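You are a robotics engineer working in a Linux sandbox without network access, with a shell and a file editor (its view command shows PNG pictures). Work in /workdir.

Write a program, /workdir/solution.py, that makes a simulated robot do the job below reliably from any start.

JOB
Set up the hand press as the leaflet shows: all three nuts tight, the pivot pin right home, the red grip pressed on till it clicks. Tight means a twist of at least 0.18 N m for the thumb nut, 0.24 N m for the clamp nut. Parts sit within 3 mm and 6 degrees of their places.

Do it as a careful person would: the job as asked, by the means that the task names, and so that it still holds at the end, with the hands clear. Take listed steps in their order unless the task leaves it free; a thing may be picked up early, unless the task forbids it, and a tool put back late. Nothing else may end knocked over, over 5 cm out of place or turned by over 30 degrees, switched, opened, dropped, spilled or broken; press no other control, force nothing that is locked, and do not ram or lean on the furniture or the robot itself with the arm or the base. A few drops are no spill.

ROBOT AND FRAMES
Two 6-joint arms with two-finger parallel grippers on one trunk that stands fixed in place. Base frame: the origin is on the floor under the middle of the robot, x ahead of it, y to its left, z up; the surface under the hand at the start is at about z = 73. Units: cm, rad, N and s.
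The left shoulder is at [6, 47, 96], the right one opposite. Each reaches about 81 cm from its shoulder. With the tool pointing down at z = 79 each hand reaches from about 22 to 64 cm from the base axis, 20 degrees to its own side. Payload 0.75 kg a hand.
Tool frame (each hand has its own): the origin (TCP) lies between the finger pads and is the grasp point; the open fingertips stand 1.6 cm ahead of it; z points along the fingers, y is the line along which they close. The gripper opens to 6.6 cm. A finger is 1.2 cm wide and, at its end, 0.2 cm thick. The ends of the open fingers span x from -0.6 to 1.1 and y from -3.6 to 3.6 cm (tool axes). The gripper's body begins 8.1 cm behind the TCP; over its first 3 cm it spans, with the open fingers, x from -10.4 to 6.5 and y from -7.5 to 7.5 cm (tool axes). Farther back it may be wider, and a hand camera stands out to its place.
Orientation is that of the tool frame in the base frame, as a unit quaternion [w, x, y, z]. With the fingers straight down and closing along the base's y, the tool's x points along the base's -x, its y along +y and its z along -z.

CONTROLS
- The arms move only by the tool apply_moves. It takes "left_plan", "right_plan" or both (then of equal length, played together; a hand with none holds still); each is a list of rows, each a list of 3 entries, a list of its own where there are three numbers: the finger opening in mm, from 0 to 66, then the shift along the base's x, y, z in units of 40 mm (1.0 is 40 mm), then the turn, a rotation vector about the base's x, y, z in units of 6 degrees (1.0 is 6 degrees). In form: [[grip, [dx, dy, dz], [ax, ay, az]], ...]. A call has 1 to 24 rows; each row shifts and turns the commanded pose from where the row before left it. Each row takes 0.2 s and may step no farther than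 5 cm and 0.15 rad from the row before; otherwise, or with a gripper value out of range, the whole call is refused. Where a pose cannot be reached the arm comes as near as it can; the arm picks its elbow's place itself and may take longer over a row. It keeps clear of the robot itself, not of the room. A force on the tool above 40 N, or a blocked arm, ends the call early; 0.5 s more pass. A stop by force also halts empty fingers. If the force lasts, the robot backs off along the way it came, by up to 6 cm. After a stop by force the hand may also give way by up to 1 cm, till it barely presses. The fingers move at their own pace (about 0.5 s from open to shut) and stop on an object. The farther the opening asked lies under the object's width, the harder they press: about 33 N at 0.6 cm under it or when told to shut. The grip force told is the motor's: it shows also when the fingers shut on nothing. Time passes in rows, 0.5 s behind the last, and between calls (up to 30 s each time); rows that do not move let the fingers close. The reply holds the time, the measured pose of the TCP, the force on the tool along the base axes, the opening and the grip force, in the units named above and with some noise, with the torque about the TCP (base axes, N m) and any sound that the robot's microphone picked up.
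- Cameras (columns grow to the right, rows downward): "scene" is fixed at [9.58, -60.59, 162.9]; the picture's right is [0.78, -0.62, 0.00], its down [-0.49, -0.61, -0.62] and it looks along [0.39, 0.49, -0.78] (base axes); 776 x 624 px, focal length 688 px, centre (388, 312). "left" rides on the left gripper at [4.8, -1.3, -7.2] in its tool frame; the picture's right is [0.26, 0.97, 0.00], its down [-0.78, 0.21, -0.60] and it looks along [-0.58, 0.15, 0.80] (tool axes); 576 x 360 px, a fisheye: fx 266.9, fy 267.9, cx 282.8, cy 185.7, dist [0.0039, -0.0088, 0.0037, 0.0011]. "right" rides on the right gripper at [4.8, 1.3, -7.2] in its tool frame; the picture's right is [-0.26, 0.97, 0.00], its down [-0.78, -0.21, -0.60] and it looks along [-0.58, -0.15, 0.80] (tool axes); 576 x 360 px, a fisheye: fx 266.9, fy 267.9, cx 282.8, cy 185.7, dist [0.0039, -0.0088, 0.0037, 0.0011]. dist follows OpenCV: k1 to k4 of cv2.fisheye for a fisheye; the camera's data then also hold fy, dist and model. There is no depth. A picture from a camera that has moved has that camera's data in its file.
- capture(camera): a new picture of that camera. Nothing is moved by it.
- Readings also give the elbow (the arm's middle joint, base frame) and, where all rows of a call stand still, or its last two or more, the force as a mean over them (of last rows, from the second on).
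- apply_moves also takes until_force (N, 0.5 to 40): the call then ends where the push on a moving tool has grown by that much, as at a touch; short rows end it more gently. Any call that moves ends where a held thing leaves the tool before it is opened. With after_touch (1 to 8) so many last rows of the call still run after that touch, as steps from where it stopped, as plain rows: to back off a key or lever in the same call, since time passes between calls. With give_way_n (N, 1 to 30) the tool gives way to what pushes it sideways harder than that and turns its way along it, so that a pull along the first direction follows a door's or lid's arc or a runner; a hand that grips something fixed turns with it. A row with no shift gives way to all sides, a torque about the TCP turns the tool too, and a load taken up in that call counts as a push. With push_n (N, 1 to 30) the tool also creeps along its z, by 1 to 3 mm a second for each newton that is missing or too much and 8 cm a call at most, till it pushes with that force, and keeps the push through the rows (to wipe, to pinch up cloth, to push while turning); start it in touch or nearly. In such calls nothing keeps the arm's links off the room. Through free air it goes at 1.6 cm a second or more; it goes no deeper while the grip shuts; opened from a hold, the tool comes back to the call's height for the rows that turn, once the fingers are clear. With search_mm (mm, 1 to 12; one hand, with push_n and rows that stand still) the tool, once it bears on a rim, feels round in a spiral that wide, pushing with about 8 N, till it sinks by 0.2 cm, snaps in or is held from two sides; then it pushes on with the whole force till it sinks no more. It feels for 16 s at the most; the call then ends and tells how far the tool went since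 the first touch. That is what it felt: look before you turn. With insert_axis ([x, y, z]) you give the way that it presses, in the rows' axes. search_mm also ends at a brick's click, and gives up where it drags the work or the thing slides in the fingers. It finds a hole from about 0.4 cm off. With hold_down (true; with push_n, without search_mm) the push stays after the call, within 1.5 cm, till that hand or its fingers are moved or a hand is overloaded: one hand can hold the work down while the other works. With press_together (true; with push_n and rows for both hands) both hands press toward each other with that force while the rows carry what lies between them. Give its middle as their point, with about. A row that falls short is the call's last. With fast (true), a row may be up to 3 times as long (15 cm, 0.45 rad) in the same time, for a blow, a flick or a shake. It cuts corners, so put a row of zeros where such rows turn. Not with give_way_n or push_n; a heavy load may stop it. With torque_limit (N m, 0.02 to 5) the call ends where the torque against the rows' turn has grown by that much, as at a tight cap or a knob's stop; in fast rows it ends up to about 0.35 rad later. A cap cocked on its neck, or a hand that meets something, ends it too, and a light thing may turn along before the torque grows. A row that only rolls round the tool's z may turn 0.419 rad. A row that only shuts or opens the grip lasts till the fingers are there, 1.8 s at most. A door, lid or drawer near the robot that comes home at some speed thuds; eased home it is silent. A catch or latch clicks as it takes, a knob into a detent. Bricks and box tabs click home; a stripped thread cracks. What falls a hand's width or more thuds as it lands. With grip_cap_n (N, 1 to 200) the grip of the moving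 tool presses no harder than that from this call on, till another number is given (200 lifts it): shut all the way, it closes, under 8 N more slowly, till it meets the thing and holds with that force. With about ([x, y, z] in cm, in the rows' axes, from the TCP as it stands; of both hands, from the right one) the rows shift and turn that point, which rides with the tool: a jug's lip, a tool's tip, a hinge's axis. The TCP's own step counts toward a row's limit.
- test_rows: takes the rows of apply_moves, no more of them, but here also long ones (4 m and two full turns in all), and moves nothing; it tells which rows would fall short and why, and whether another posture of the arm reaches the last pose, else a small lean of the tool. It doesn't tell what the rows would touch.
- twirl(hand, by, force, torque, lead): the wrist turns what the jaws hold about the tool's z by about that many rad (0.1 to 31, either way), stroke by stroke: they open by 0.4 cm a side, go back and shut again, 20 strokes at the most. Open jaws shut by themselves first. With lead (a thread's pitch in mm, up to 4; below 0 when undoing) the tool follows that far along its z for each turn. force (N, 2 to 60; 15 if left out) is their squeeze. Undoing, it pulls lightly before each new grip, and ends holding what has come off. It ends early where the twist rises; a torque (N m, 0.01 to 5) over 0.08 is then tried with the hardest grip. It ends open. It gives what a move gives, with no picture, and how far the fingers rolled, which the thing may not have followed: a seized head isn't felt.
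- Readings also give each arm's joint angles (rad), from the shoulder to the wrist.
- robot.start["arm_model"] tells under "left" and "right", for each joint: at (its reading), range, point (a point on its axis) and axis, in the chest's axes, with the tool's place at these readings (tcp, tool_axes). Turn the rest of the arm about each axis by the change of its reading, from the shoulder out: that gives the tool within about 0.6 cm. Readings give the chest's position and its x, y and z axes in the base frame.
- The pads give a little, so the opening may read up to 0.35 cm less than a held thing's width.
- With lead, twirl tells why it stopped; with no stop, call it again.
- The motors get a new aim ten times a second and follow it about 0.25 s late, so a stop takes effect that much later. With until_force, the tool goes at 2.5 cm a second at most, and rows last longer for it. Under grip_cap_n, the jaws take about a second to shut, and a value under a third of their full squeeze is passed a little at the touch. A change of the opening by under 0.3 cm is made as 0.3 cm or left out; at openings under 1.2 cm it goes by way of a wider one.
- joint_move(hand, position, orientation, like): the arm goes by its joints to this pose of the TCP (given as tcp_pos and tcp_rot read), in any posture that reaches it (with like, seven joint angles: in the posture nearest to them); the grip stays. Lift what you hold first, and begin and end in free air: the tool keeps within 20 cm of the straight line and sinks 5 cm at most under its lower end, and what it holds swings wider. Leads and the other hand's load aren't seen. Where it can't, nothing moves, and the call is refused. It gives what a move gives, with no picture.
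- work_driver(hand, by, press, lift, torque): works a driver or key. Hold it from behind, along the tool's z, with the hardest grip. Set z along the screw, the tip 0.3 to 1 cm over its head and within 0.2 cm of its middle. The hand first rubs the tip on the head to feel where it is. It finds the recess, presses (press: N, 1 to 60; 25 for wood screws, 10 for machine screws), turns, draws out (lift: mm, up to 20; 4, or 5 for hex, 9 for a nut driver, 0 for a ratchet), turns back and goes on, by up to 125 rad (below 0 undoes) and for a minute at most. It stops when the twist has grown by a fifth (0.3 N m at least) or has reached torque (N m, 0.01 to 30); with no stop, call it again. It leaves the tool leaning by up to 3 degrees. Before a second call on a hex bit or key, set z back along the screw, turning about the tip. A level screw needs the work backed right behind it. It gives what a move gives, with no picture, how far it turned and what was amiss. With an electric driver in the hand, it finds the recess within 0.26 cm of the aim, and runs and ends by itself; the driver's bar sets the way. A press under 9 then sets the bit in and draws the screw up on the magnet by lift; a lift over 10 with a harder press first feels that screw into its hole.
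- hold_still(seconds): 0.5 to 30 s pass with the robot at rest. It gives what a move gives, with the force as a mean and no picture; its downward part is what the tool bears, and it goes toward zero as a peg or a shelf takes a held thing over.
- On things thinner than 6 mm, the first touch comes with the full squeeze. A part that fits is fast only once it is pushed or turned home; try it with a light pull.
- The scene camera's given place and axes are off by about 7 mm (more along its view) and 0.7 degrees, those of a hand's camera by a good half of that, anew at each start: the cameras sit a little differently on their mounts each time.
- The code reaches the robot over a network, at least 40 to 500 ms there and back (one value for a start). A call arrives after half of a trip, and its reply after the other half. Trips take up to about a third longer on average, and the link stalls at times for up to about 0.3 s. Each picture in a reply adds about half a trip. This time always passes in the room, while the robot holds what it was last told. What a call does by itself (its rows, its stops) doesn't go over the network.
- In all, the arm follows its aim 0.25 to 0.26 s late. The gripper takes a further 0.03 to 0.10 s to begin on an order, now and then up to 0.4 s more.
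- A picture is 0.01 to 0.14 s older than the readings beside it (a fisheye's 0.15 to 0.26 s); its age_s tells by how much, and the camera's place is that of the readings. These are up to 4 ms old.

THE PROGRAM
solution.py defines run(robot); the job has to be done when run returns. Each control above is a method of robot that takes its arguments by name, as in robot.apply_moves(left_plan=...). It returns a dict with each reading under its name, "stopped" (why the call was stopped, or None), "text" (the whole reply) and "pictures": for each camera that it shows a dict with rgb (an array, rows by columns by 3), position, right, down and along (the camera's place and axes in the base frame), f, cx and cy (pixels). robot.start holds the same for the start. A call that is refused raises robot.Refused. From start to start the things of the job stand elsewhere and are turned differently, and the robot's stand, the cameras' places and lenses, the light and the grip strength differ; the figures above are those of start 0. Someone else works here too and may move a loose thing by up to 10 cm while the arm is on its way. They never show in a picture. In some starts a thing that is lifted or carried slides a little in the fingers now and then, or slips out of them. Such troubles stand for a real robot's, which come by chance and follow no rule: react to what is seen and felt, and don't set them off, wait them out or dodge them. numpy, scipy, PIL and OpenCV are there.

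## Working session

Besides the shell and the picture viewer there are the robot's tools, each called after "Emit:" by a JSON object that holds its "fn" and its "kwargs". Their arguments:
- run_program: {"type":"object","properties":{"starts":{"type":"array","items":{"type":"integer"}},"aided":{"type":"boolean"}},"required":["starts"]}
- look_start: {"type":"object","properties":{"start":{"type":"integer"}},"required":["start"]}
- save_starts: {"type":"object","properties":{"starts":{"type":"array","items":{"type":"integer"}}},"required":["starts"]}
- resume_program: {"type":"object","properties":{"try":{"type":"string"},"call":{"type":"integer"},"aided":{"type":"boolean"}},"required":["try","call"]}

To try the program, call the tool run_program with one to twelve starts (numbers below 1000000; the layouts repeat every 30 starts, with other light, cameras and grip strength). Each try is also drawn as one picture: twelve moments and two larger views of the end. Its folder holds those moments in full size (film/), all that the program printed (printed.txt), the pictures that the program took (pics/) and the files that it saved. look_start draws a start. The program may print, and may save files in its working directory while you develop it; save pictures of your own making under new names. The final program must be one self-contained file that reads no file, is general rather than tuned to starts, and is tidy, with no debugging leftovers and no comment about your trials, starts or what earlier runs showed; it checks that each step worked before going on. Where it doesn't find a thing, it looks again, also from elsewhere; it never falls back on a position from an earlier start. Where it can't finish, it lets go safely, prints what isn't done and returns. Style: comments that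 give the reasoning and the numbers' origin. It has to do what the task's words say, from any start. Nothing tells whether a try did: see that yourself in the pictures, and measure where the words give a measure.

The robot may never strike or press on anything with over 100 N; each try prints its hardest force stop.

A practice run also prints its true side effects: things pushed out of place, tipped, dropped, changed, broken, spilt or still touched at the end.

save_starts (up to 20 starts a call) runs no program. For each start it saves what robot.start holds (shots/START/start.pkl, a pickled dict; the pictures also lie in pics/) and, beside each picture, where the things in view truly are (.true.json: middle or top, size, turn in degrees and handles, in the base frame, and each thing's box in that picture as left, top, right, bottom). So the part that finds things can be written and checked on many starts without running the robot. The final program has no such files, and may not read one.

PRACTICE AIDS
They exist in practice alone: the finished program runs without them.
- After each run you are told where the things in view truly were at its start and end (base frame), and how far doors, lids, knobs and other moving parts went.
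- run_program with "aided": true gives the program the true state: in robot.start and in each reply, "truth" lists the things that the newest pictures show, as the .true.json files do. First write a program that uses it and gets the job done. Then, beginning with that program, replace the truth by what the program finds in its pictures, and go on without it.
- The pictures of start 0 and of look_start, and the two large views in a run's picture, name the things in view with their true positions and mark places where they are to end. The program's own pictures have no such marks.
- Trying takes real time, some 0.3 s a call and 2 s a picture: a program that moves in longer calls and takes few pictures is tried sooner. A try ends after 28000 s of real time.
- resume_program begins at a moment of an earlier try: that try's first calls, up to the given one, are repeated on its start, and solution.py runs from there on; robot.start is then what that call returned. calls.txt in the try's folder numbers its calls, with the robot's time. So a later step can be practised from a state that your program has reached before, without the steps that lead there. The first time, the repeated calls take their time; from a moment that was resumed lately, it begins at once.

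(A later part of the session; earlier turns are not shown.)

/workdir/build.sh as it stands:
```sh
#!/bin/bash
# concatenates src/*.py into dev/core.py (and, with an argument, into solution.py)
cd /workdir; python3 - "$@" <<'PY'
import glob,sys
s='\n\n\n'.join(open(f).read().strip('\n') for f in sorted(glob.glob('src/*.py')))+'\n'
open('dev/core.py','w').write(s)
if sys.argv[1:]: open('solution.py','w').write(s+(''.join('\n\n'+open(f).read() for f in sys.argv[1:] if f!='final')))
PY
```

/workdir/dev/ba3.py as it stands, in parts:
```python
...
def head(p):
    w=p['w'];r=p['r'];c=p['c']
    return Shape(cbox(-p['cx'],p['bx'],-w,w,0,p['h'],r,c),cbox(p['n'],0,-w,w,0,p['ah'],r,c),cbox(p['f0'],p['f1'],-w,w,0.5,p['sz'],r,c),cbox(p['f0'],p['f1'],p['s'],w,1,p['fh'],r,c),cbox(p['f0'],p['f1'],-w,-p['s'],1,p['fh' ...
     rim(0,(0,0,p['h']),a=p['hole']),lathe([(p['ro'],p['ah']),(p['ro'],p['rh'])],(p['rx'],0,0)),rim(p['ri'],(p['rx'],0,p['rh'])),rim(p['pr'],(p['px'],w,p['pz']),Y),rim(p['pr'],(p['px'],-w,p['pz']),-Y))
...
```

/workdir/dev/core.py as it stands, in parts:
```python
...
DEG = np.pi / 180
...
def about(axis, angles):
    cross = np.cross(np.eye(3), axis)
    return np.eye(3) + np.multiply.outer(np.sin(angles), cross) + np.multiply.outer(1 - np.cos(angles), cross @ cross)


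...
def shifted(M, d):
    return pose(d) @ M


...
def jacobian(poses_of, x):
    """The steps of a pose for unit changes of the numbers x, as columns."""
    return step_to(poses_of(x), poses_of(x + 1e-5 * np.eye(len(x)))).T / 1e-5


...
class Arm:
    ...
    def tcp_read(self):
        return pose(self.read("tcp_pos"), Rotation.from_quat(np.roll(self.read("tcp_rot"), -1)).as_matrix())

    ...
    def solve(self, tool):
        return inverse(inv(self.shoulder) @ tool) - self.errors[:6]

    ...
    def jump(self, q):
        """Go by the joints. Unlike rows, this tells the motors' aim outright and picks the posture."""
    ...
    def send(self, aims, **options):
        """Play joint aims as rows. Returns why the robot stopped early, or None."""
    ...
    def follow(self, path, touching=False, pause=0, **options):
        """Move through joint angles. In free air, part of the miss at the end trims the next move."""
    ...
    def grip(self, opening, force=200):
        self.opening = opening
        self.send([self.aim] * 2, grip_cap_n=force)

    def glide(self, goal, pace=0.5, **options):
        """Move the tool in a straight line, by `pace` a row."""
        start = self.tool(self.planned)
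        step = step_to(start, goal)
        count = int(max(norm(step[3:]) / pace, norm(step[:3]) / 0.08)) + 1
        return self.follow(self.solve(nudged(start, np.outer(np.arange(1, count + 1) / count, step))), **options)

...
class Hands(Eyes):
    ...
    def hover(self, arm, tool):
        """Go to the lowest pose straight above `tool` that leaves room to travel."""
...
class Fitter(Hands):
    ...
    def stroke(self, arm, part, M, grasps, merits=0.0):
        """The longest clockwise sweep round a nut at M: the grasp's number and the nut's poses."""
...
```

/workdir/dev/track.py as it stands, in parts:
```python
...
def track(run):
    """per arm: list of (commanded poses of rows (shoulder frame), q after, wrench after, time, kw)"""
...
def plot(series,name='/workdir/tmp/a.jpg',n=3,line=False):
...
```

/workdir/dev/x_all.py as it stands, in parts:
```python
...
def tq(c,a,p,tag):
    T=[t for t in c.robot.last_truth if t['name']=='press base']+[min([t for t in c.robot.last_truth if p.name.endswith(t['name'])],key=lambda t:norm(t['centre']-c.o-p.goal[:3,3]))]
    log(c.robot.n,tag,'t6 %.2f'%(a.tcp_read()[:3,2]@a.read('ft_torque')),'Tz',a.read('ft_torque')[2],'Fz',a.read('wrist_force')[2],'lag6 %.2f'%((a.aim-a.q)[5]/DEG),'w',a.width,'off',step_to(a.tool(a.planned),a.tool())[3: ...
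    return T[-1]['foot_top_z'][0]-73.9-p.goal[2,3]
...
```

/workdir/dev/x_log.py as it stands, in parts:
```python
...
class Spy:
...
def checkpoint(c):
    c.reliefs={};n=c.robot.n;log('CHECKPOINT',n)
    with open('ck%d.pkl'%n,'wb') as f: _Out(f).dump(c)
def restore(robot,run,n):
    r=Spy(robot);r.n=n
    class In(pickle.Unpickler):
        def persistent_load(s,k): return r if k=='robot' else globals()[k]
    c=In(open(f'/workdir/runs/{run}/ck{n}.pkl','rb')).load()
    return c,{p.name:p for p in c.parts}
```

Emit:
{"fn": "run_program", "kwargs": {"starts": [0,2,4], "aided": true}}

```text
start 0: the program ran to its end; ended at 356 s after 149 calls; force stops 0; side effects: none; picture: runs/021_start0/film.png
truly, at the start (base frame, cm): lower die middle [46.7, -17.2, 75.1], turned 100.0 degrees; guide fence middle [31.4, -1.8, 74.5], turned 38.0 degrees; square spacer middle [54.0, 5.8, 76.6], turned -37.0 degrees; press head middle [53.7, 15.6, 78.2], turned 112.0 degrees; thick washer middle [34.5, 8.5, 74.9], turned -90.0 degrees; return spring middle [62.1, -39.2, 75.0], turned 162.0 degrees; press ram middle [61.8, -30.6, 78.5], turned -141.0 degrees; press lever middle [53.3, -31.8, 77.6], turned -85.0 degrees; pivot pin middle [34.5, -36.1, 75.5], turned -44.0 degrees; thumb nut middle [40.9, 11.2, 74.5], turned 126.0 degrees; thumb nut middle [41.6, -25.5, 74.5], turned 13.0 degrees; clamp nut middle [30.5, 27.4, 74.9], turned -167.0 degrees; lever grip middle [47.8, -27.4, 77.1], turned 4.0 degrees; press base middle [50.5, -7.5, 82.5], turned -90.0 degrees; press work board middle [45.5, -7.5, 75.4], turned -90.0 degrees; leaflet middle [77.8, -33.0, 86.3], turned -91.0 degrees
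truly, at the end (base frame, cm): lower die middle [46.7, -17.2, 75.1], turned 100.0 degrees; guide fence middle [49.1, -7.6, 76.5], turned 90.0 degrees; square spacer middle [54.0, 5.8, 76.6], turned -36.0 degrees; press head middle [53.8, 15.6, 78.2], turned 112.0 degrees; thick washer middle [34.5, 8.5, 74.9], turned -90.0 degrees; return spring middle [62.1, -39.2, 75.0], turned 162.0 degrees; press ram middle [61.8, -30.6, 78.5], turned -141.0 degrees; press lever middle [53.3, -31.8, 77.6], turned -85.0 degrees; pivot pin middle [34.5, -36.1, 75.5], turned -36.0 degrees; thumb nut middle [40.9, 11.2, 74.5], turned 126.0 degrees; thumb nut middle [49.0, -12.5, 77.9], turned -92.0 degrees; clamp nut middle [30.5, 27.4, 74.9], turned -167.0 degrees; lever grip middle [47.8, -27.4, 77.1], turned 4.0 degrees; press base middle [50.4, -7.5, 82.5], turned -90.0 degrees; press work board middle [45.5, -7.5, 75.4], turned -90.0 degrees; leaflet middle [77.8, -33.0, 86.3], turned -91.0 degrees

start 2: the program ran to its end; ended at 341 s after 151 calls; force stops 4, the hardest at 40 N; side effects: press knob is still touched; picture: runs/021_start2/film.png
truly, at the start (base frame, cm): lower die middle [42.0, -48.9, 74.2], turned 176.0 degrees; guide fence middle [31.4, -4.1, 74.5], turned 97.0 degrees; square spacer middle [49.3, 10.8, 76.6], turned -13.0 degrees; press head middle [50.4, 25.5, 78.2], turned -157.0 degrees; thick washer middle [29.5, 8.5, 74.9], turned -90.0 degrees; return spring middle [52.6, -17.5, 75.0], turned 82.0 degrees; press ram middle [56.7, -24.3, 78.5], turned -79.0 degrees; press lever middle [48.3, -31.8, 77.6], turned -85.0 degrees; pivot pin middle [29.5, -36.1, 75.5], turned -44.0 degrees; thumb nut middle [44.0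, 4.1, 74.5], turned 33.0 degrees; thumb nut middle [42.7, -19.7, 74.5], turned -106.0 degrees; clamp nut middle [34.0, 16.8, 74.9], turned -31.0 degrees; lever grip middle [36.4, -27.0, 77.1], turned -139.0 degrees; press base middle [45.5, -7.5, 82.5], turned -90.0 degrees; press work board middle [40.5, -7.5, 75.4], turned -90.0 degrees
truly, at the end (base frame, cm): lower die middle [42.0, -48.9, 74.2], turned 176.0 degrees; guide fence middle [31.4, -4.1, 74.5], turned 97.0 degrees; square spacer middle [50.9, -7.4, 78.6], turned -90.0 degrees; press head middle [45.6, -7.4, 85.6], turned -90.0 degrees; thick washer middle [51.0, -7.5, 90.0], turned -104.0 degrees; return spring middle [52.6, -17.5, 75.0], turned 82.0 degrees; press ram middle [56.7, -24.3, 78.5], turned -79.0 degrees; press lever middle [48.3, -31.8, 77.6], turned -85.0 degrees; pivot pin middle [29.5, -36.1, 75.5], turned -37.0 degrees; thumb nut middle [44.0, 4.1, 74.5], turned 33.0 degrees; thumb nut middle [42.7, -19.7, 74.5], turned -106.0 degrees; clamp nut middle [52.0, -6.8, 92.1], turned 21.0 degrees; lever grip middle [36.4, -27.0, 77.1], turned -139.0 degrees; press base middle [45.5, -7.5, 82.5], turned -90.0 degrees; press work board middle [40.5, -7.5, 75.4], turned -90.0 degrees; leaflet middle [73.6, -35.8, 86.3], turned -82.0 degrees

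start 4: the program ran to its end; ended at 262 s after 119 calls; force stops 0; side effects: press head is still touched; press head does not stay where it was left; picture: runs/021_start4/film.png
truly, at the start (base frame, cm): lower die middle [29.1, -30.6, 75.1], turned -149.0 degrees; guide fence middle [31.5, -2.2, 74.5], turned 153.0 degrees; square spacer middle [54.1, 33.1, 76.6], turned 132.0 degrees; press head middle [54.4, 15.8, 78.2], turned -104.0 degrees; thick washer middle [34.5, 18.5, 74.9], turned -90.0 degrees; return spring middle [59.2, -30.1, 75.0], turned 68.0 degrees; press ram middle [50.8, -18.0, 78.5], turned 167.0 degrees; press lever middle [53.3, -21.8, 77.6], turned -85.0 degrees; pivot pin middle [34.5, -26.1, 75.5], turned -44.0 degrees; thumb nut middle [38.5, 13.5, 74.5], turned -73.0 degrees; thumb nut middle [40.4, -9.3, 74.5], turned 56.0 degrees; clamp nut middle [36.0, 36.5, 74.9], turned -154.0 degrees; lever grip middle [45.1, -22.3, 77.1], turned 67.0 degrees; press work board middle [45.5, 2.5, 75.4], turned -90.0 degrees; press base middle [50.5, 2.5, 82.5], turned -90.0 degrees
truly, at the end (base frame, cm): lower die middle [45.3, 2.3, 76.0], turned -78.0 degrees; guide fence middle [31.5, -2.2, 74.5], turned 153.0 degrees; square spacer middle [55.9, 2.5, 78.6], turned 92.0 degrees; press head middle [50.5, 2.6, 86.2], turned -91.0 degrees; thick washer middle [34.5, 18.5, 74.9], turned -90.0 degrees; return spring middle [59.2, -30.1, 75.0], turned 68.0 degrees; press ram middle [50.8, -18.0, 78.5], turned 167.0 degrees; press lever middle [53.3, -21.7, 77.6], turned -85.0 degrees; pivot pin middle [34.5, -26.1, 75.5], turned -36.0 degrees; thumb nut middle [38.5, 13.5, 74.5], turned -73.0 degrees; thumb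 nut middle [40.4, -9.3, 74.5], turned 56.0 degrees; clamp nut middle [36.0, 36.5, 74.9], turned -154.0 degrees; lever grip middle [45.1, -22.3, 77.1], turned 67.0 degrees; press base middle [50.4, 2.4, 82.5], turned -89.0 degrees; press work board middle [45.5, 2.5, 75.4], turned -90.0 degrees; leaflet middle [77.3, -21.8, 86.3], turned -90.0 degrees
```

```bash
cd /workdir && for s in 0 2 4; do echo "#### $s"; ./lg runs/021_start$s/log.txt | sed 's/ lag \[.*//; s/ T \[[^]]*\]//' | cut -c1-170 | head -70; done
```

```text
#### 0
===== fence right True 2.2 tilt 18 cpu 0.13
 41 84 picked r err None F [1.5 2.7 -7.6] w 2.11 33.0
measured [(0.77), (0.74)] 0.76 [0.15 -0.18 0.91 -0.23 -0.13 -0.02] base [-0. -0.03 -0.05]
 52 108 g.3 r err [0.01 -0.09 -0.18 0.75 -0.77 3.2] F [1.4 1.4 3.2] w 2.11 32.8
 53 110 push r err [0.01 0.1 -0.3 0.88 -0.57 15.98] F [1.4 0.9 2.5] w 2.11 32.9
 54 111 push r err [0.01 0.11 -0.27 0.8 -0.36 7.38] F [-0.1 1.1 2.4] w 2.11 33.9
 55 113 push r err [0.11 0.05 -0.34 0.69 -0.31 0.12] F [1.2 -0.9 3.8] w 2.11 33.2
CHECKPOINT 57
===== right thumb nut right True 2.45 tilt 6 cpu 0.83
 66 131 picked r err None F [-1.2 -0.9 -7.2] w 2.43 33.3
first stroke 5
measured [(0.80), (0.71)] 0.60 [0.6 -0.38 -0.09 -0.6 0.08 -0.22] base [0.12 -0.1 -0.18]
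 77 163 g.3 r err [0.17 0.26 -0.14 -0.12 0.08 2.87] F [1.5 1.7 3.7] w 2.43 32.6
 78 164 push r err [0.16 0.27 -0.21 0.05 -0.11 5.97] F [3. 2.1 9.3] w 2.43 33.0
78 on t6 -0.06 Tz 0.09 Fz 9.3 lag6 0.00 w 2.43 off [0. 0. 0.] [(0.0, 0.0, 8.6, -90.0), (-1.4, -5.0, 4.4, 74.0)]
79 first t6 0.05 Tz -0.02 Fz -5.1 lag6 0.11 w 2.43 off [0.07 0.31 1.38] [(0.0, 0.0, 8.6, -90.0), (-1.4, -5.0, 4.4, 51.0)]
CHECKPOINT 82
strokes 23 tilt 23.99 [-0.13 0. 2.05] [[29.28 50.42 65.41 28.58 64.97 -94.48]
 [45.49 45.36 75.51 -25.97 52.44 81.57]]
89 turn0 t6 -0.02 Tz 0.07 Fz 4.1 lag6 0.35 w 2.38 off [-0.49 0.01 0.05] [(0.0, 0.0, 8.6, -90.0), (-1.4, -5.0, 4.4, -83.0)]
94 turn1 t6 0.07 Tz 0.06 Fz 1.8 lag6 0.13 w 2.43 off [0.19 -0.46 -0.78] [(0.0, 0.0, 8.6, -90.0), (-1.4, -5.0, 4.4, 145.0)]
99 turn2 t6 0.13 Tz 0.04 Fz 3.0 lag6 0.12 w 2.34 off [0.4 -0.37 -0.48] [(0.0, 0.0, 8.6, -90.0), (-1.4, -5.0, 4.3, 16.0)]
104 turn3 t6 0.05 Tz 0.08 Fz 2.5 lag6 0.15 w 2.4 off [0.8 -0.65 0.03] [(0.0, 0.0, 8.6, -90.0), (-1.4, -5.0, 4.3, -118.0)]
109 turn4 t6 0.03 Tz 0.07 Fz 1.3 lag6 0.27 w 2.43 off [0.29 -0.15 -1.29] [(0.0, 0.0, 8.6, -90.0), (-1.4, -5.0, 4.3, 111.0)]
114 turn5 t6 0.08 Tz 0.06 Fz 1.3 lag6 -0.02 w 2.34 off [-0.3 -1.35 -2.3] [(-0.1, -0.1, 8.6, -90.0), (-1.6, -5.1, 4.2, -20.0)]
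119 turn6 t6 -0.06 Tz 0.12 Fz 0.5 lag6 0.43 w 2.38 off [-1.22 -0.75 -1.] [(-0.1, -0.1, 8.6, -90.0), (-1.5, -5.1, 4.2, -155.0)]
124 turn7 t6 0.04 Tz 0.07 Fz 3.4 lag6 -0.11 w 2.43 off [-0.2 -0.96 -1.7] [(-0.1, -0.1, 8.6, -90.0), (-1.5, -5.1, 4.1, 74.0)]
129 turn8 t6 0.09 Tz 0.05 Fz 4.5 lag6 -0.31 w 2.34 off [-1. -0.45 -0.69] [(-0.1, 0.0, 8.6, -90.0), (-1.5, -5.0, 4.1, -57.0)]
134 turn9 t6 0.07 Tz 0.06 Fz 4.7 lag6 0.40 w 2.37 off [0.44 -0.8 -0.6] [(-0.1, 0.0, 8.6, -90.0), (-1.5, -5.0, 4.1, 168.0)]
140 turn10 t6 0.03 Tz 0.05 Fz 2.2 lag6 0.47 w 2.43 off [-1.01 -0.46 -1.51] [(-0.1, 0.0, 8.6, -90.0), (-1.5, -5.0, 4.0, 36.0)]
146 turn11 t6 0.06 Tz 0.08 Fz 3.4 lag6 -0.42 w 2.34 off [0.2 -0.83 -0.88] [(-0.1, 0.0, 8.6, -90.0), (-1.5, -5.0, 4.0, -92.0)]
base [0. 0. -0.4 -0.59 -0. -0.]
CHECKPOINT 149
#### 2
===== spacer left True 4.28 tilt 42 cpu 0.20
 40 80 picked l err None F [8.9 -12.5 -10.5] w 4.27 32.8
measured [(0.84), (0.77)] 0.77 [-0.78 0.48 -0.86 -0.06 0.32 -0.41] base [-0.05 -0.1 0.09]
 51 106 g.3 l err [0.17 0.32 0.05 -0.31 0.85 -1.39] F [1.8 -2.9 -0.4] w 4.27 32.6
 52 107 push l err [0.07 0.08 0.04 -0.24 0.49 132.12] F [3.6 -5.9 2.3] w 4.27 33.2
 TEXT 53 went: [-0.05, 0.05, -1.86]
 53 122 push3 l err [-0.59 -0.44 -0.2 -0.72 1.18 58.01] F [2.2 -3.4 1.5] w 4.27 32.9
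 54 123 push l err [-0.46 -0.39 -0.18 -0.78 1.39 51.01] F [1.9 -3.1 1.8] w 4.27 33.4
 55 124 push l err [-0.36 -0.43 -0.14 -0.69 1.52 42.92] F [2.9 -4.2 2.2] w 4.27 33.0
 56 125 push l err [-0.35 -0.44 -0.14 -0.89 1.4 35.31] F [2.7 -5.6 1.8] w 4.27 33.1
 57 126 push l err [-0.45 -0.39 -0.19 -0.79 1.31 27.79] F [2.8 -4.5 2.5] w 4.27 33.0
 58 128 push l err [-0.45 -0.4 -0.2 -0.89 1.3 20.68] F [1.8 -3.7 2.4] w 4.27 33.1
 59 129 push l err [-0.51 -0.54 -0.22 -0.56 1.7 13.28] F [1.7 -0.4 2.7] w 4.27 33.2
 60 130 push l err [-0.55 -0.65 -0.2 -0.99 1.72 5.98] F [-2.5 2.8 3.1] w 4.27 33.1
CHECKPOINT 62
===== head left True 3.6 tilt 60 cpu 0.09
 72 151 picked l err None F [8. -1.4 -15.9] w 3.58 32.8
 TEXT 76 | @3: the force on the tool passed its limit at 40 N (the readings are from after the stop)
measured [(0.86), (0.88)] 0.66 [-0.27 0.68 0.27 1.05 0.85 -0.09] base [-0.05 -0.36 -0.25]
 TEXT 81 | @3: the force on the tool passed its limit at 40 N (the readings are from after the stop)
 TEXT 82 | @4: the force on the tool passed its limit at 40 N (the readings are from after the stop)
 TEXT 83 | @4: the force on the tool passed its limit at 40 N (the readings are from after the stop)
 83 180 g.3 l err [0.41 1.11 -0.02 -2.67 -1.4 -3.93] F [-7.5 22.1 -4.2] w 3.58 32.9
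 84 181 push l err [0.14 1.35 0.21 -2.57 -1.19 71.9] F [2.1 -5. -1.] w 3.58 33.2
 85 183 push l err [0.14 1.23 0.19 -2.44 -0.93 62.49] F [2.8 -7.9 0.1] w 3.58 32.8
 86 184 push l err [0.2 1.18 0.07 -2.5 -0.88 55.16] F [-1.5 5.1 -1.2] w 3.58 33.3
 87 185 push l err [0.05 1.03 0.1 -2.35 -0.81 47.15] F [3.4 -8.4 -0.3] w 3.58 32.7
 88 186 push l err [-0.05 1.1 0.03 -2.56 -1.04 41.95] F [1.8 -5.4 -0.5] w 3.58 33.2
 89 187 push l err [-0.11 0.96 0.12 -2.55 -1. 34.5] F [2.3 -2.2 -0.4] w 3.58 32.5
 90 189 push l err [-0.11 0.93 0.1 -2.27 -0.98 27.61] F [2.3 -4.6 -0.5] w 3.58 33.0
 91 190 push l err [-0.11 0.74 0.09 -2.02 -0.98 20.51] F [2.5 -5.4 -0.2] w 3.58 33.6
 92 191 push l err [-0.11 0.6 0.08 -1.62 -0.77 13.34] F [3.4 -5.3 -0.4] w 3.58 33.3
 93 192 push l err [-0.21 0.56 0.01 -1.62 -1.03 5.77] F [2.6 -5.5 -0.1] w 3.58 32.5
 94 193 push l err [-0.16 0.53 -0.1 -1.73 -0.96 -0.33] F [2.9 -5.5 -1.1] w 3.58 33.5
CHECKPOINT 96
===== washer right True 3.0 tilt 18 cpu 0.20
 108 217 picked r err None F [-0.2 -1. -6.4] w 2.76 33.0
measured [(0.84), (0.83)] 0.43 [2.71 -4.21 -0.65 -0.5 -1.01 -0.16] base [-0.41 0.58 0.61]
 119 243 g.3 r err [0.13 0.3 0.31 0.1 0.43 -1.83] F [13.4 11.5 9.1] w 2.76 33.2
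 120 245 push r err [0.13 0.3 0.31 0.1 0.43 11.17] F [8.3 9.8 6.1] w 2.76 32.9
 TEXT 121 went: [0.22, 0.02, -0.16] | @3: SANK
 121 252 push3 r err [1.17 -0.68 0.67 3. 1.31 9.25] F [-11.7 -9.1 -4.5] w 2.76 33.3
CHECKPOINT 123
===== clamp nut left True 3.4 tilt 42 cpu 0.43
 134 273 picked l err None F [7.8 -3.8 -9.3] w 3.29 32.3
first stroke 5
measured [(0.87), (0.86)] 0.66 [-0.29 2.18 -0.12 0.07 0.25 -0.38] base [0.52 -0.07 0.1]
 147 304 g.3 l err [-0.28 -0.3 0.26 0.09 3.85 5.87] F [-1.3 0.9 2.1] w 3.26 32.8
 148 305 push l err [-0.32 -1.14 0.14 2.4 3.3 9.61] F [6.5 -12.3 8.9] w 3.26 32.7
 149 306 push l err [-0.33 -1.25 0.14 2.36 3.29 9.64] F [1.6 -3. 4.2] w 3.26 32.9
 TEXT 150 went: [0.13, 0.26, -0.02]
 150 324 push3 l err [-1.03 -1.76 0.24 2.92 6.26 9.42] F [0. 5.6 4.7] w 3.26 32.8
 TEXT 151 went: [0.65, -0.05, -0.02]
 151 340 push5 l err [-1.57 -2.16 -0.44 9.95 5.68 9.2] F [4. -11.9 13.] w 3.26 32.7
SETBACK not in
#### 4
===== die right True 2.58 tilt 24 cpu 0.38
 42 86 picked r err None F [-1.2 -1.8 -7.8] w 2.44 28.0
measured [(0.85), (0.82)] 0.85 [-0.09 0.83 -0.06 0.21 0.35 -0.93] base [-0.01 -0.04 -0.04]
 53 110 g.3 r err [-0.23 0.12 0.18 -2.93 -0.74 0.49] F [-9.3 -11.4 1.6] w 2.44 27.9
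 54 111 push r err [0.04 -0.16 0.1 -0.71 -0.43 8.17] F [-3.6 -4.3 4.3] w 2.44 27.5
 TEXT 55 went: [-0.22, -0.29, -0.04]
 55 129 push3 r err [1.96 -1.95 -0.83 -1.33 -1.77 -0.12] F [1.6 2.1 8.3] w 2.46 28.2
CHECKPOINT 57
===== spacer left True 3.2 tilt 42 cpu 0.19
SETBACK the spacer is no longer where it was
===== spacer left True 3.2 tilt 42 cpu 0.18
 73 158 picked l err None F [10.4 -4.4 -10.4] w 3.16 28.1
measured [(0.86), (0.75)] 0.82 [-0.64 0.16 -0.72 0.47 0.42 0.18] base [0.56 -1. -0.89]
 82 177 g.3 l err [0.32 0.39 0.01 0.02 1.28 0.29] F [-6.5 6.9 -0.3] w 3.16 28.1
 83 178 push l err [0. 0.05 0.06 0.13 0.76 132.12] F [2.5 -2.3 2.3] w 3.16 28.3
 84 191 push3 l err [-0.12 0.03 -0.89 -0.22 1.05 51.5] F [0.6 -1.9 2.4] w 3.16 28.2
 85 192 push l err [-0.28 0.05 -0.86 -0.27 1.22 46.15] F [2.1 -4. 2.1] w 3.16 28.1
 86 194 push l err [-0.29 0.07 -0.91 -0.23 0.97 37.8] F [1.4 -2.6 2.3] w 3.16 27.2
 87 195 push l err [-0.3 0.09 -0.96 -0.29 1.03 30.55] F [1.3 -2.6 1.9] w 3.16 27.8
 88 196 push l err [-0.28 -0.02 -1.12 -0.36 1.2 22.5] F [2.1 -4.3 2.5] w 3.16 28.5
 89 197 push l err [-0.29 -0. -1.16 -0.22 0.97 14.65] F [0.6 -1.5 2.5] w 3.16 27.5
 90 198 push l err [-0.26 -0.08 -1.32 -0.36 0.98 7.21] F [-2. 0.4 3.8] w 3.16 27.8
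CHECKPOINT 92
===== head left True 3.6 tilt 36 cpu 0.07
 101 217 picked l err None F [2.6 -1.8 -13.4] w 3.58 27.7
measured [(0.87), (0.94)] 0.69 [0.75 -0.57 -0.04 -0.84 -0.93 -0.05] base [0.52 -1.03 -1.01]
 110 238 g.3 l err [-0.13 0.1 0.17 -1.07 0.32 5.94] F [9.9 -12.9 -6.] w 3.58 28.4
 111 240 push l err [-0.28 -0. 0.16 -0.51 -0.46 80.22] F [17.2 -21.5 -4.] w 3.58 27.9
 112 241 push l err [-0.18 0.01 0.11 -0.75 -0.2 72.1] F [16.2 -21.7 -3.1] w 3.58 27.7
 113 242 push l err [-0.11 -0.08 -0.23 -0.61 -0.11 62.75] F [18.7 -22.7 -4.9] w 3.58 27.5
 114 243 push l err [-0.23 -0.2 -0.37 -0.73 0.11 56.14] F [19.1 -23.1 -4.8] w 3.58 27.7
 115 244 push l err [-0.39 -0.41 -0.37 -0.66 -0.05 51.72] F [14. -17.5 -4.5] w 3.58 27.7
 TEXT 116 went: [0.01, -0.03, -1.3] | @3: SANK
 116 254 push3 l err [-2.25 -2.49 -0.82 2.32 -2.04 17.33] F [-0.4 2.4 -1.9] w 3.58 27.6
 117 256 push l err [-2.26 -2.59 -0.83 2.61 -2.01 16.33] F [0.7 -4.3 5.1] w 3.58 27.9
 TEXT 118 went: [0.03, 0.08, -0.77] | @3: SANK
 118 261 push5 l err [-2.1 -2.2 -2.05 2.04 -2. 8.31] F [5.9 -5.7 -1.2] w 3.58 28.4
 119 262 push l err [-2.07 -2.41 -2.19 2.61 -2.29 6.92] F [4.5 -6.3 2.9] w 3.58 28.4
SETBACK not in
```

```bash
cd /workdir
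./py - <<'E'
from track import *
for run,side,ids in(('021_start2','left',(72,75,76,81,83,94,147)),('021_start4','left',(101,110,115,119))):
    for r in track(run)[side]:
        if r['i'] in ids: print(run,r['i'],r['q']/DEG,r['F'],r['tau'])
E
cat > dev/x_sweep.py <<'E'
def run(robot):
    c=Hands(Spy(robot))
    c.arms[0].jump(c.arms[0].parked)
    a=c.arms[1];a.jump(a.parked);out={}
    q0=np.array([40,35,55,0,45,0])*DEG
    for m,kw in enumerate(({},{'give_way_n':30},{'until_force':40},{'torque_limit':5})):
      for j,step,n in((0,.05,26),(2,.1,26),(4,.1,26)):
        a.jump(q0);base=a.aim.copy()
        a.send([base-np.eye(6)[j]*2*DEG,base-np.eye(6)[j]*DEG,base]);R=[]
        for k in list(range(n//2))+list(range(n//2,-n//4,-1)):
            aim=base+np.eye(6)[j]*k*step*DEG
            a.send([aim],**kw);R.append(np.r_[k*step,(a.q-q0)/DEG,a.tcp_read()[:3,3]])
        out[j,m]=np.array(R)
    pickle.dump(out,open('sweep.pkl','wb'))
E
./build.sh dev/x_log.py dev/x_sweep.py
```

```text
021_start2 72 [  -7.83   35.62  115.26 -101.03   46.38  -38.03] [  8.   -1.4 -15.9] [-1.   -6.01 -0.76 -0.03  2.4   0.06]
021_start2 75 [-68.    59.46  26.29  55.62  72.13 103.13] [-9.3 25.8 -7.8] [-4.76 -4.38 -4.9   0.89 -5.28  0.05]
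021_start2 76 [-67.87  59.9   30.28  55.62  70.27 100.51] [-8.8 24.9 -6.1] [-4.65 -3.96 -4.8   0.61 -4.9   0.01]
021_start2 81 [-67.95  59.66  31.4   56.13  69.6   99.25] [-8.4 21.8 -4. ] [-3.63 -2.55 -3.73  0.4  -4.15  0.04]
021_start2 83 [-67.97  59.52  32.29  56.47  69.07  97.8 ] [-7.5 22.1 -4.2] [-4.23 -2.9  -4.04  0.54 -4.27 -0.03]
021_start2 94 [-67.93  63.01  40.75  61.23  62.59  86.04] [ 2.9 -5.5 -1.1] [ 0.36 -0.33  0.51  0.09  0.86  0.01]
021_start2 147 [-57.44  66.41  12.4   25.89  68.83 134.66] [-1.3  0.9  2.1] [ 0.19  1.13  0.41 -0.01 -0.34  0.03]
021_start4 101 [-35.78  37.87  89.9   31.21  24.95 -48.89] [  2.6  -1.8 -13.4] [ 0.13 -7.23 -3.5   0.31 -0.54 -0.08]
021_start4 110 [-52.27  46.09  42.97  26.89  72.24 -56.69] [  9.9 -12.9  -6. ] [ 1.34 -4.03  0.2   0.76  2.44  0.03]
021_start4 115 [-52.26  45.75  50.61  28.63  65.27 -60.54] [ 14.  -17.5  -4.5] [ 1.69 -2.21  2.68  0.11  3.79 -0.06]
021_start4 119 [-52.    45.67  60.72  32.97  53.78 -66.93] [ 4.5 -6.3  2.9] [ 0.54  1.86  2.41 -0.36  0.92  0.01]
```

Emit:
{"fn": "run_program", "kwargs": {"starts": [0], "aided": true}}

```text
start 0: the program ran to its end; ended at 434 s after 436 calls; force stops 0; side effects: none; picture: runs/022_start0/film.png
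truly, at the start (base frame, cm): lower die middle [46.7, -17.2, 75.1], turned 100.0 degrees; guide fence middle [31.4, -1.8, 74.5], turned 38.0 degrees; square spacer middle [54.0, 5.8, 76.6], turned -37.0 degrees; press head middle [53.7, 15.6, 78.2], turned 112.0 degrees; thick washer middle [34.5, 8.5, 74.9], turned -90.0 degrees; return spring middle [62.1, -39.2, 75.0], turned 162.0 degrees; press ram middle [61.8, -30.6, 78.5], turned -141.0 degrees; press lever middle [53.3, -31.8, 77.6], turned -85.0 degrees; pivot pin middle [34.5, -36.1, 75.5], turned -44.0 degrees; thumb nut middle [40.9, 11.2, 74.5], turned 126.0 degrees; thumb nut middle [41.6, -25.5, 74.5], turned 13.0 degrees; clamp nut middle [30.5, 27.4, 74.9], turned -167.0 degrees; lever grip middle [47.8, -27.4, 77.1], turned 4.0 degrees; press base middle [50.5, -7.5, 82.5], turned -90.0 degrees; press work board middle [45.5, -7.5, 75.4], turned -90.0 degrees; leaflet middle [77.8, -33.0, 86.3], turned -91.0 degrees
truly, at the end (base frame, cm): lower die middle [46.7, -17.2, 75.1], turned 100.0 degrees; guide fence middle [31.4, -1.8, 74.5], turned 38.0 degrees; square spacer middle [54.0, 5.8, 76.6], turned -37.0 degrees; press head middle [53.7, 15.6, 78.2], turned 112.0 degrees; thick washer middle [34.5, 8.5, 74.9], turned -90.0 degrees; return spring middle [62.1, -39.2, 75.0], turned 162.0 degrees; press ram middle [61.8, -30.6, 78.5], turned -141.0 degrees; press lever middle [53.3, -31.8, 77.6], turned -85.0 degrees; pivot pin middle [34.5, -36.1, 75.5], turned -44.0 degrees; thumb nut middle [40.9, 11.2, 74.5], turned 126.0 degrees; thumb nut middle [41.6, -25.5, 74.5], turned 13.0 degrees; clamp nut middle [30.5, 27.4, 74.9], turned -167.0 degrees; lever grip middle [47.8, -27.4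, 77.1], turned 4.0 degrees; press base middle [50.5, -7.5, 82.5], turned -90.0 degrees; press work board middle [45.5, -7.5, 75.4], turned -90.0 degrees; leaflet middle [77.8, -33.0, 86.3], turned -91.0 degrees
```

```bash
cd /workdir && ./lg runs/022_start0/log.txt | cut -c1-150 | head -5; ./py - <<'E'
from track import *
o=pickle.load(open('/workdir/runs/022_start0/sweep.pkl','rb'))
plot([('J%d mode %d'%(j+1,m),[(np.arange(len(R)),R[:,k]-R[0,k]) for k in range(1,7)]) for (j,m),R in o.items()],line=True)
im=cv2.imread('/workdir/tmp/a.jpg');cv2.imwrite('/workdir/tmp/a.jpg',cv2.resize(im,None,fx=.7,fy=.6,interpolation=cv2.INTER_AREA))
E
```

```text
(no output)
```

View /workdir/tmp/a.jpg

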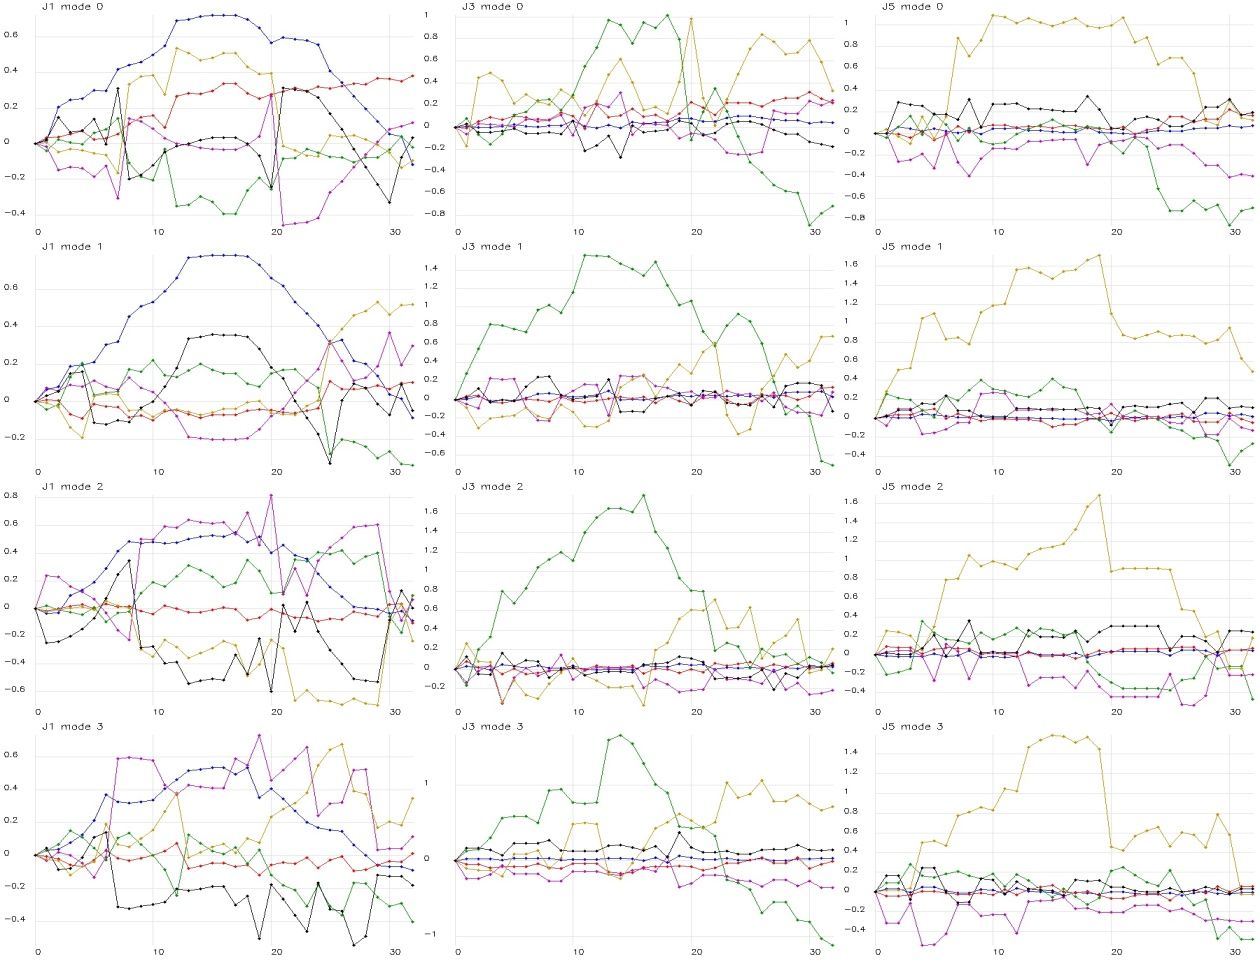

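```bash
cd /workdir && ./py - <<'E'
from track import *
o=pickle.load(open('/workdir/runs/022_start0/sweep.pkl','rb'))
q0=np.array([40,35,55,0,45,0])*DEG;J=jacobian(forward,q0);A=about(Z,q0[0])
S=[]
for (j,m),R in o.items():
    P=(R[:,7:]-R[0,7:])@A*10;C=np.outer(R[:,0]*DEG,J[3:,j])@A*10;k=1 if j==0 else 0;x=np.arange(len(R))
    S.append(('J%d mode %d'%(j+1,m),[(x,P[:,0]),(x,P[:,1]),(x,C[:,k])]))
plot(S,line=True)
im=cv2.imread('/workdir/tmp/a.jpg');cv2.imwrite('/workdir/tmp/a.jpg',cv2.resize(im,None,fx=.7,fy=.5,interpolation=cv2.INTER_AREA))
E
```

```text
(no output)
```

View /workdir/tmp/a.jpg

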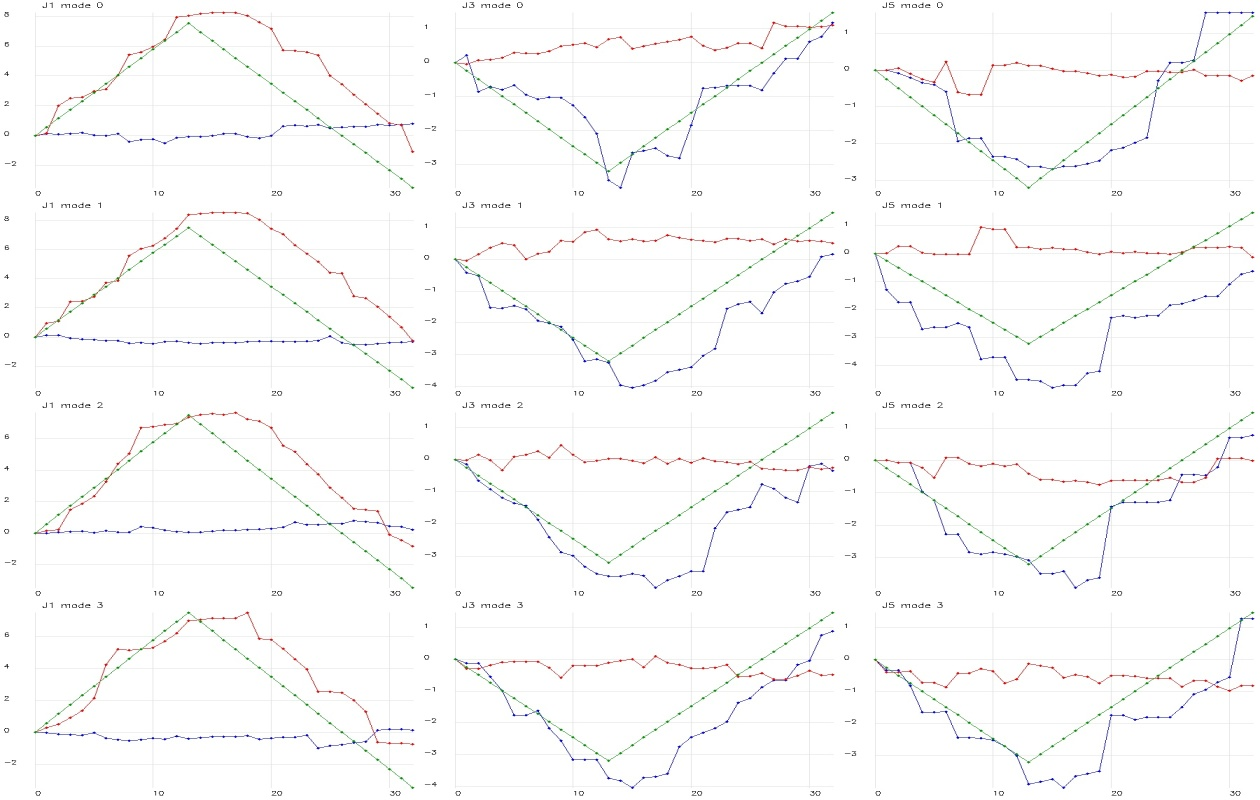

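```bash
cd /workdir && ./sheet 2 runs/021_start2/s*washer.jpg runs/021_start2/s*clamp*.jpg runs/021_start4/s*head.jpg runs/021_start0/s*thumb*.jpg
```

```text
(no output)
```

View /workdir/tmp/a.jpg

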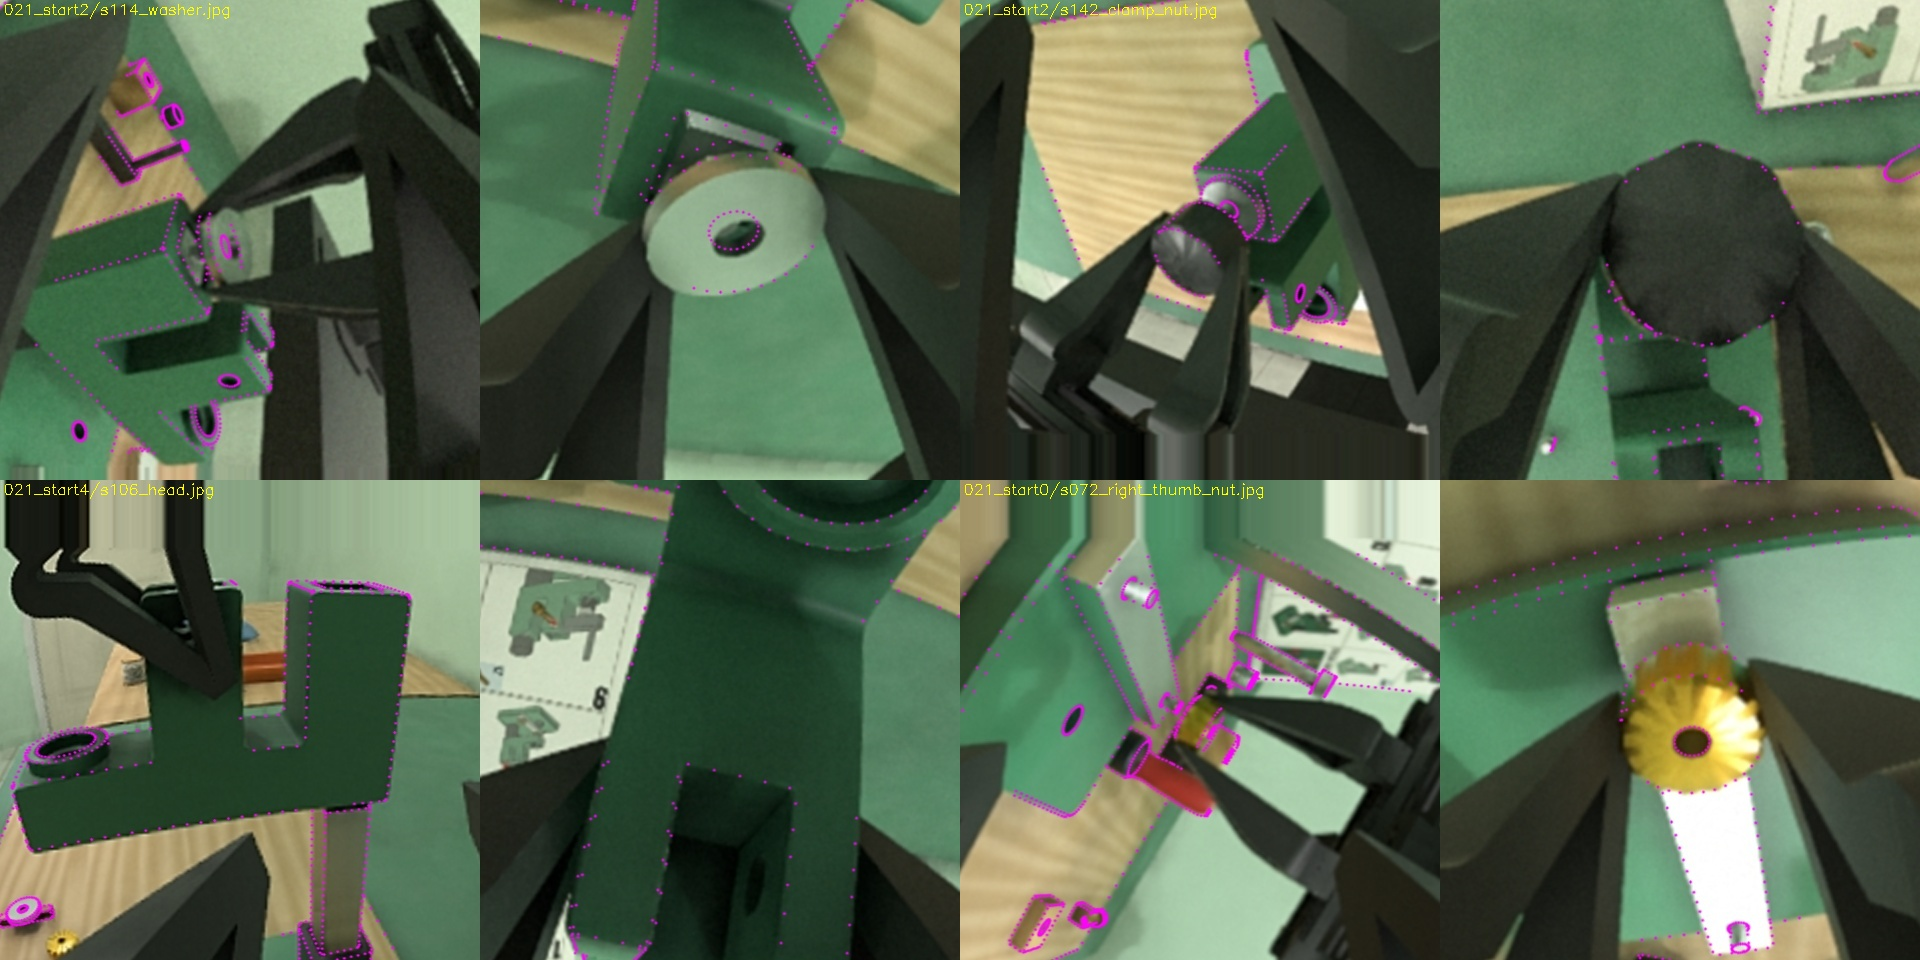

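```bash
cd /workdir
cat > dev/x_tq.py <<'E'
def run(robot):
    c,P=restore(robot,'021_start0',149);p=P['right thumb nut'];a=c.arms[1];h=.1
    g,T=c.stroke(a,p,p.goal,p.grasps,.5*p.merits);G=p.grasps[g]
    a.opening=p.widths[0]+1.1;c.hover(a,shifted(T[0]@G,h*Z));a.glide(shifted(T[0]@G,(h+.6)*Z))
    for k in range(7):
        a.glide(shifted(T[0]@G,h*Z));a.grip(0)
        if k<4: a.follow(a.solve(shifted(T@G,Z*h)),touching=True);tq(c,a,p,'turn%d'%k);h=0
        else:
            for i in range(1,len(T),2):
                a.follow(a.solve(shifted(T[i:i+2]@G,Z*h)),touching=True);tq(c,a,p,'s%d'%i)
                if a.width<2.2: return
        a.grip(p.widths[0]+1.1)
        a.follow(a.solve(shifted(T[::-1]@G,Z*(h+.5))))
E
./build.sh dev/x_log.py dev/x_truth.py dev/x_all.py dev/x_tq.py
```

```text
(no output)
```

Emit:
{"fn": "resume_program", "kwargs": {"try": "021_start0", "call": 149, "aided": true}}

```text
start 0: the program ran to its end; ended at 498 s after 71 calls; force stops 0; side effects: none; picture: runs/023_start0/film.png
truly, at the start (base frame, cm): lower die middle [46.7, -17.2, 75.1], turned 100.0 degrees; guide fence middle [31.4, -1.8, 74.5], turned 38.0 degrees; square spacer middle [54.0, 5.8, 76.6], turned -37.0 degrees; press head middle [53.7, 15.6, 78.2], turned 112.0 degrees; thick washer middle [34.5, 8.5, 74.9], turned -90.0 degrees; return spring middle [62.1, -39.2, 75.0], turned 162.0 degrees; press ram middle [61.8, -30.6, 78.5], turned -141.0 degrees; press lever middle [53.3, -31.8, 77.6], turned -85.0 degrees; pivot pin middle [34.5, -36.1, 75.5], turned -44.0 degrees; thumb nut middle [40.9, 11.2, 74.5], turned 126.0 degrees; thumb nut middle [41.6, -25.5, 74.5], turned 13.0 degrees; clamp nut middle [30.5, 27.4,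 74.9], turned -167.0 degrees; lever grip middle [47.8, -27.4, 77.1], turned 4.0 degrees; press base middle [50.5, -7.5, 82.5], turned -90.0 degrees; press work board middle [45.5, -7.5, 75.4], turned -90.0 degrees; leaflet middle [77.8, -33.0, 86.3], turned -91.0 degrees
truly, at the end (base frame, cm): lower die middle [46.7, -17.2, 75.1], turned 100.0 degrees; guide fence middle [49.0, -7.6, 76.5], turned 89.0 degrees; square spacer middle [54.0, 5.8, 76.6], turned -37.0 degrees; press head middle [53.7, 15.6, 78.2], turned 112.0 degrees; thick washer middle [34.5, 8.5, 74.9], turned -90.0 degrees; return spring middle [62.1, -39.2, 75.0], turned 162.0 degrees; press ram middle [61.8, -30.6, 78.5], turned -141.0 degrees; press lever middle [53.3, -31.8, 77.6], turned -85.0 degrees; pivot pin middle [34.5, -36.1, 75.5], turned -36.0 degrees; thumb nut middle [40.9, 11.2, 74.5], turned 126.0 degrees; thumb nut middle [48.9, -12.5, 77.7], turned 50.0 degrees; clamp nut middle [30.5, 27.4, 74.9], turned -167.0 degrees; lever grip middle [47.8, -27.4, 77.1], turned 4.0 degrees; press base middle [50.4, -7.5, 82.5], turned -91.0 degrees; press work board middle [45.5, -7.5, 75.4], turned -90.0 degrees; leaflet middle [77.8, -33.0, 86.3], turned -91.0 degrees
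```

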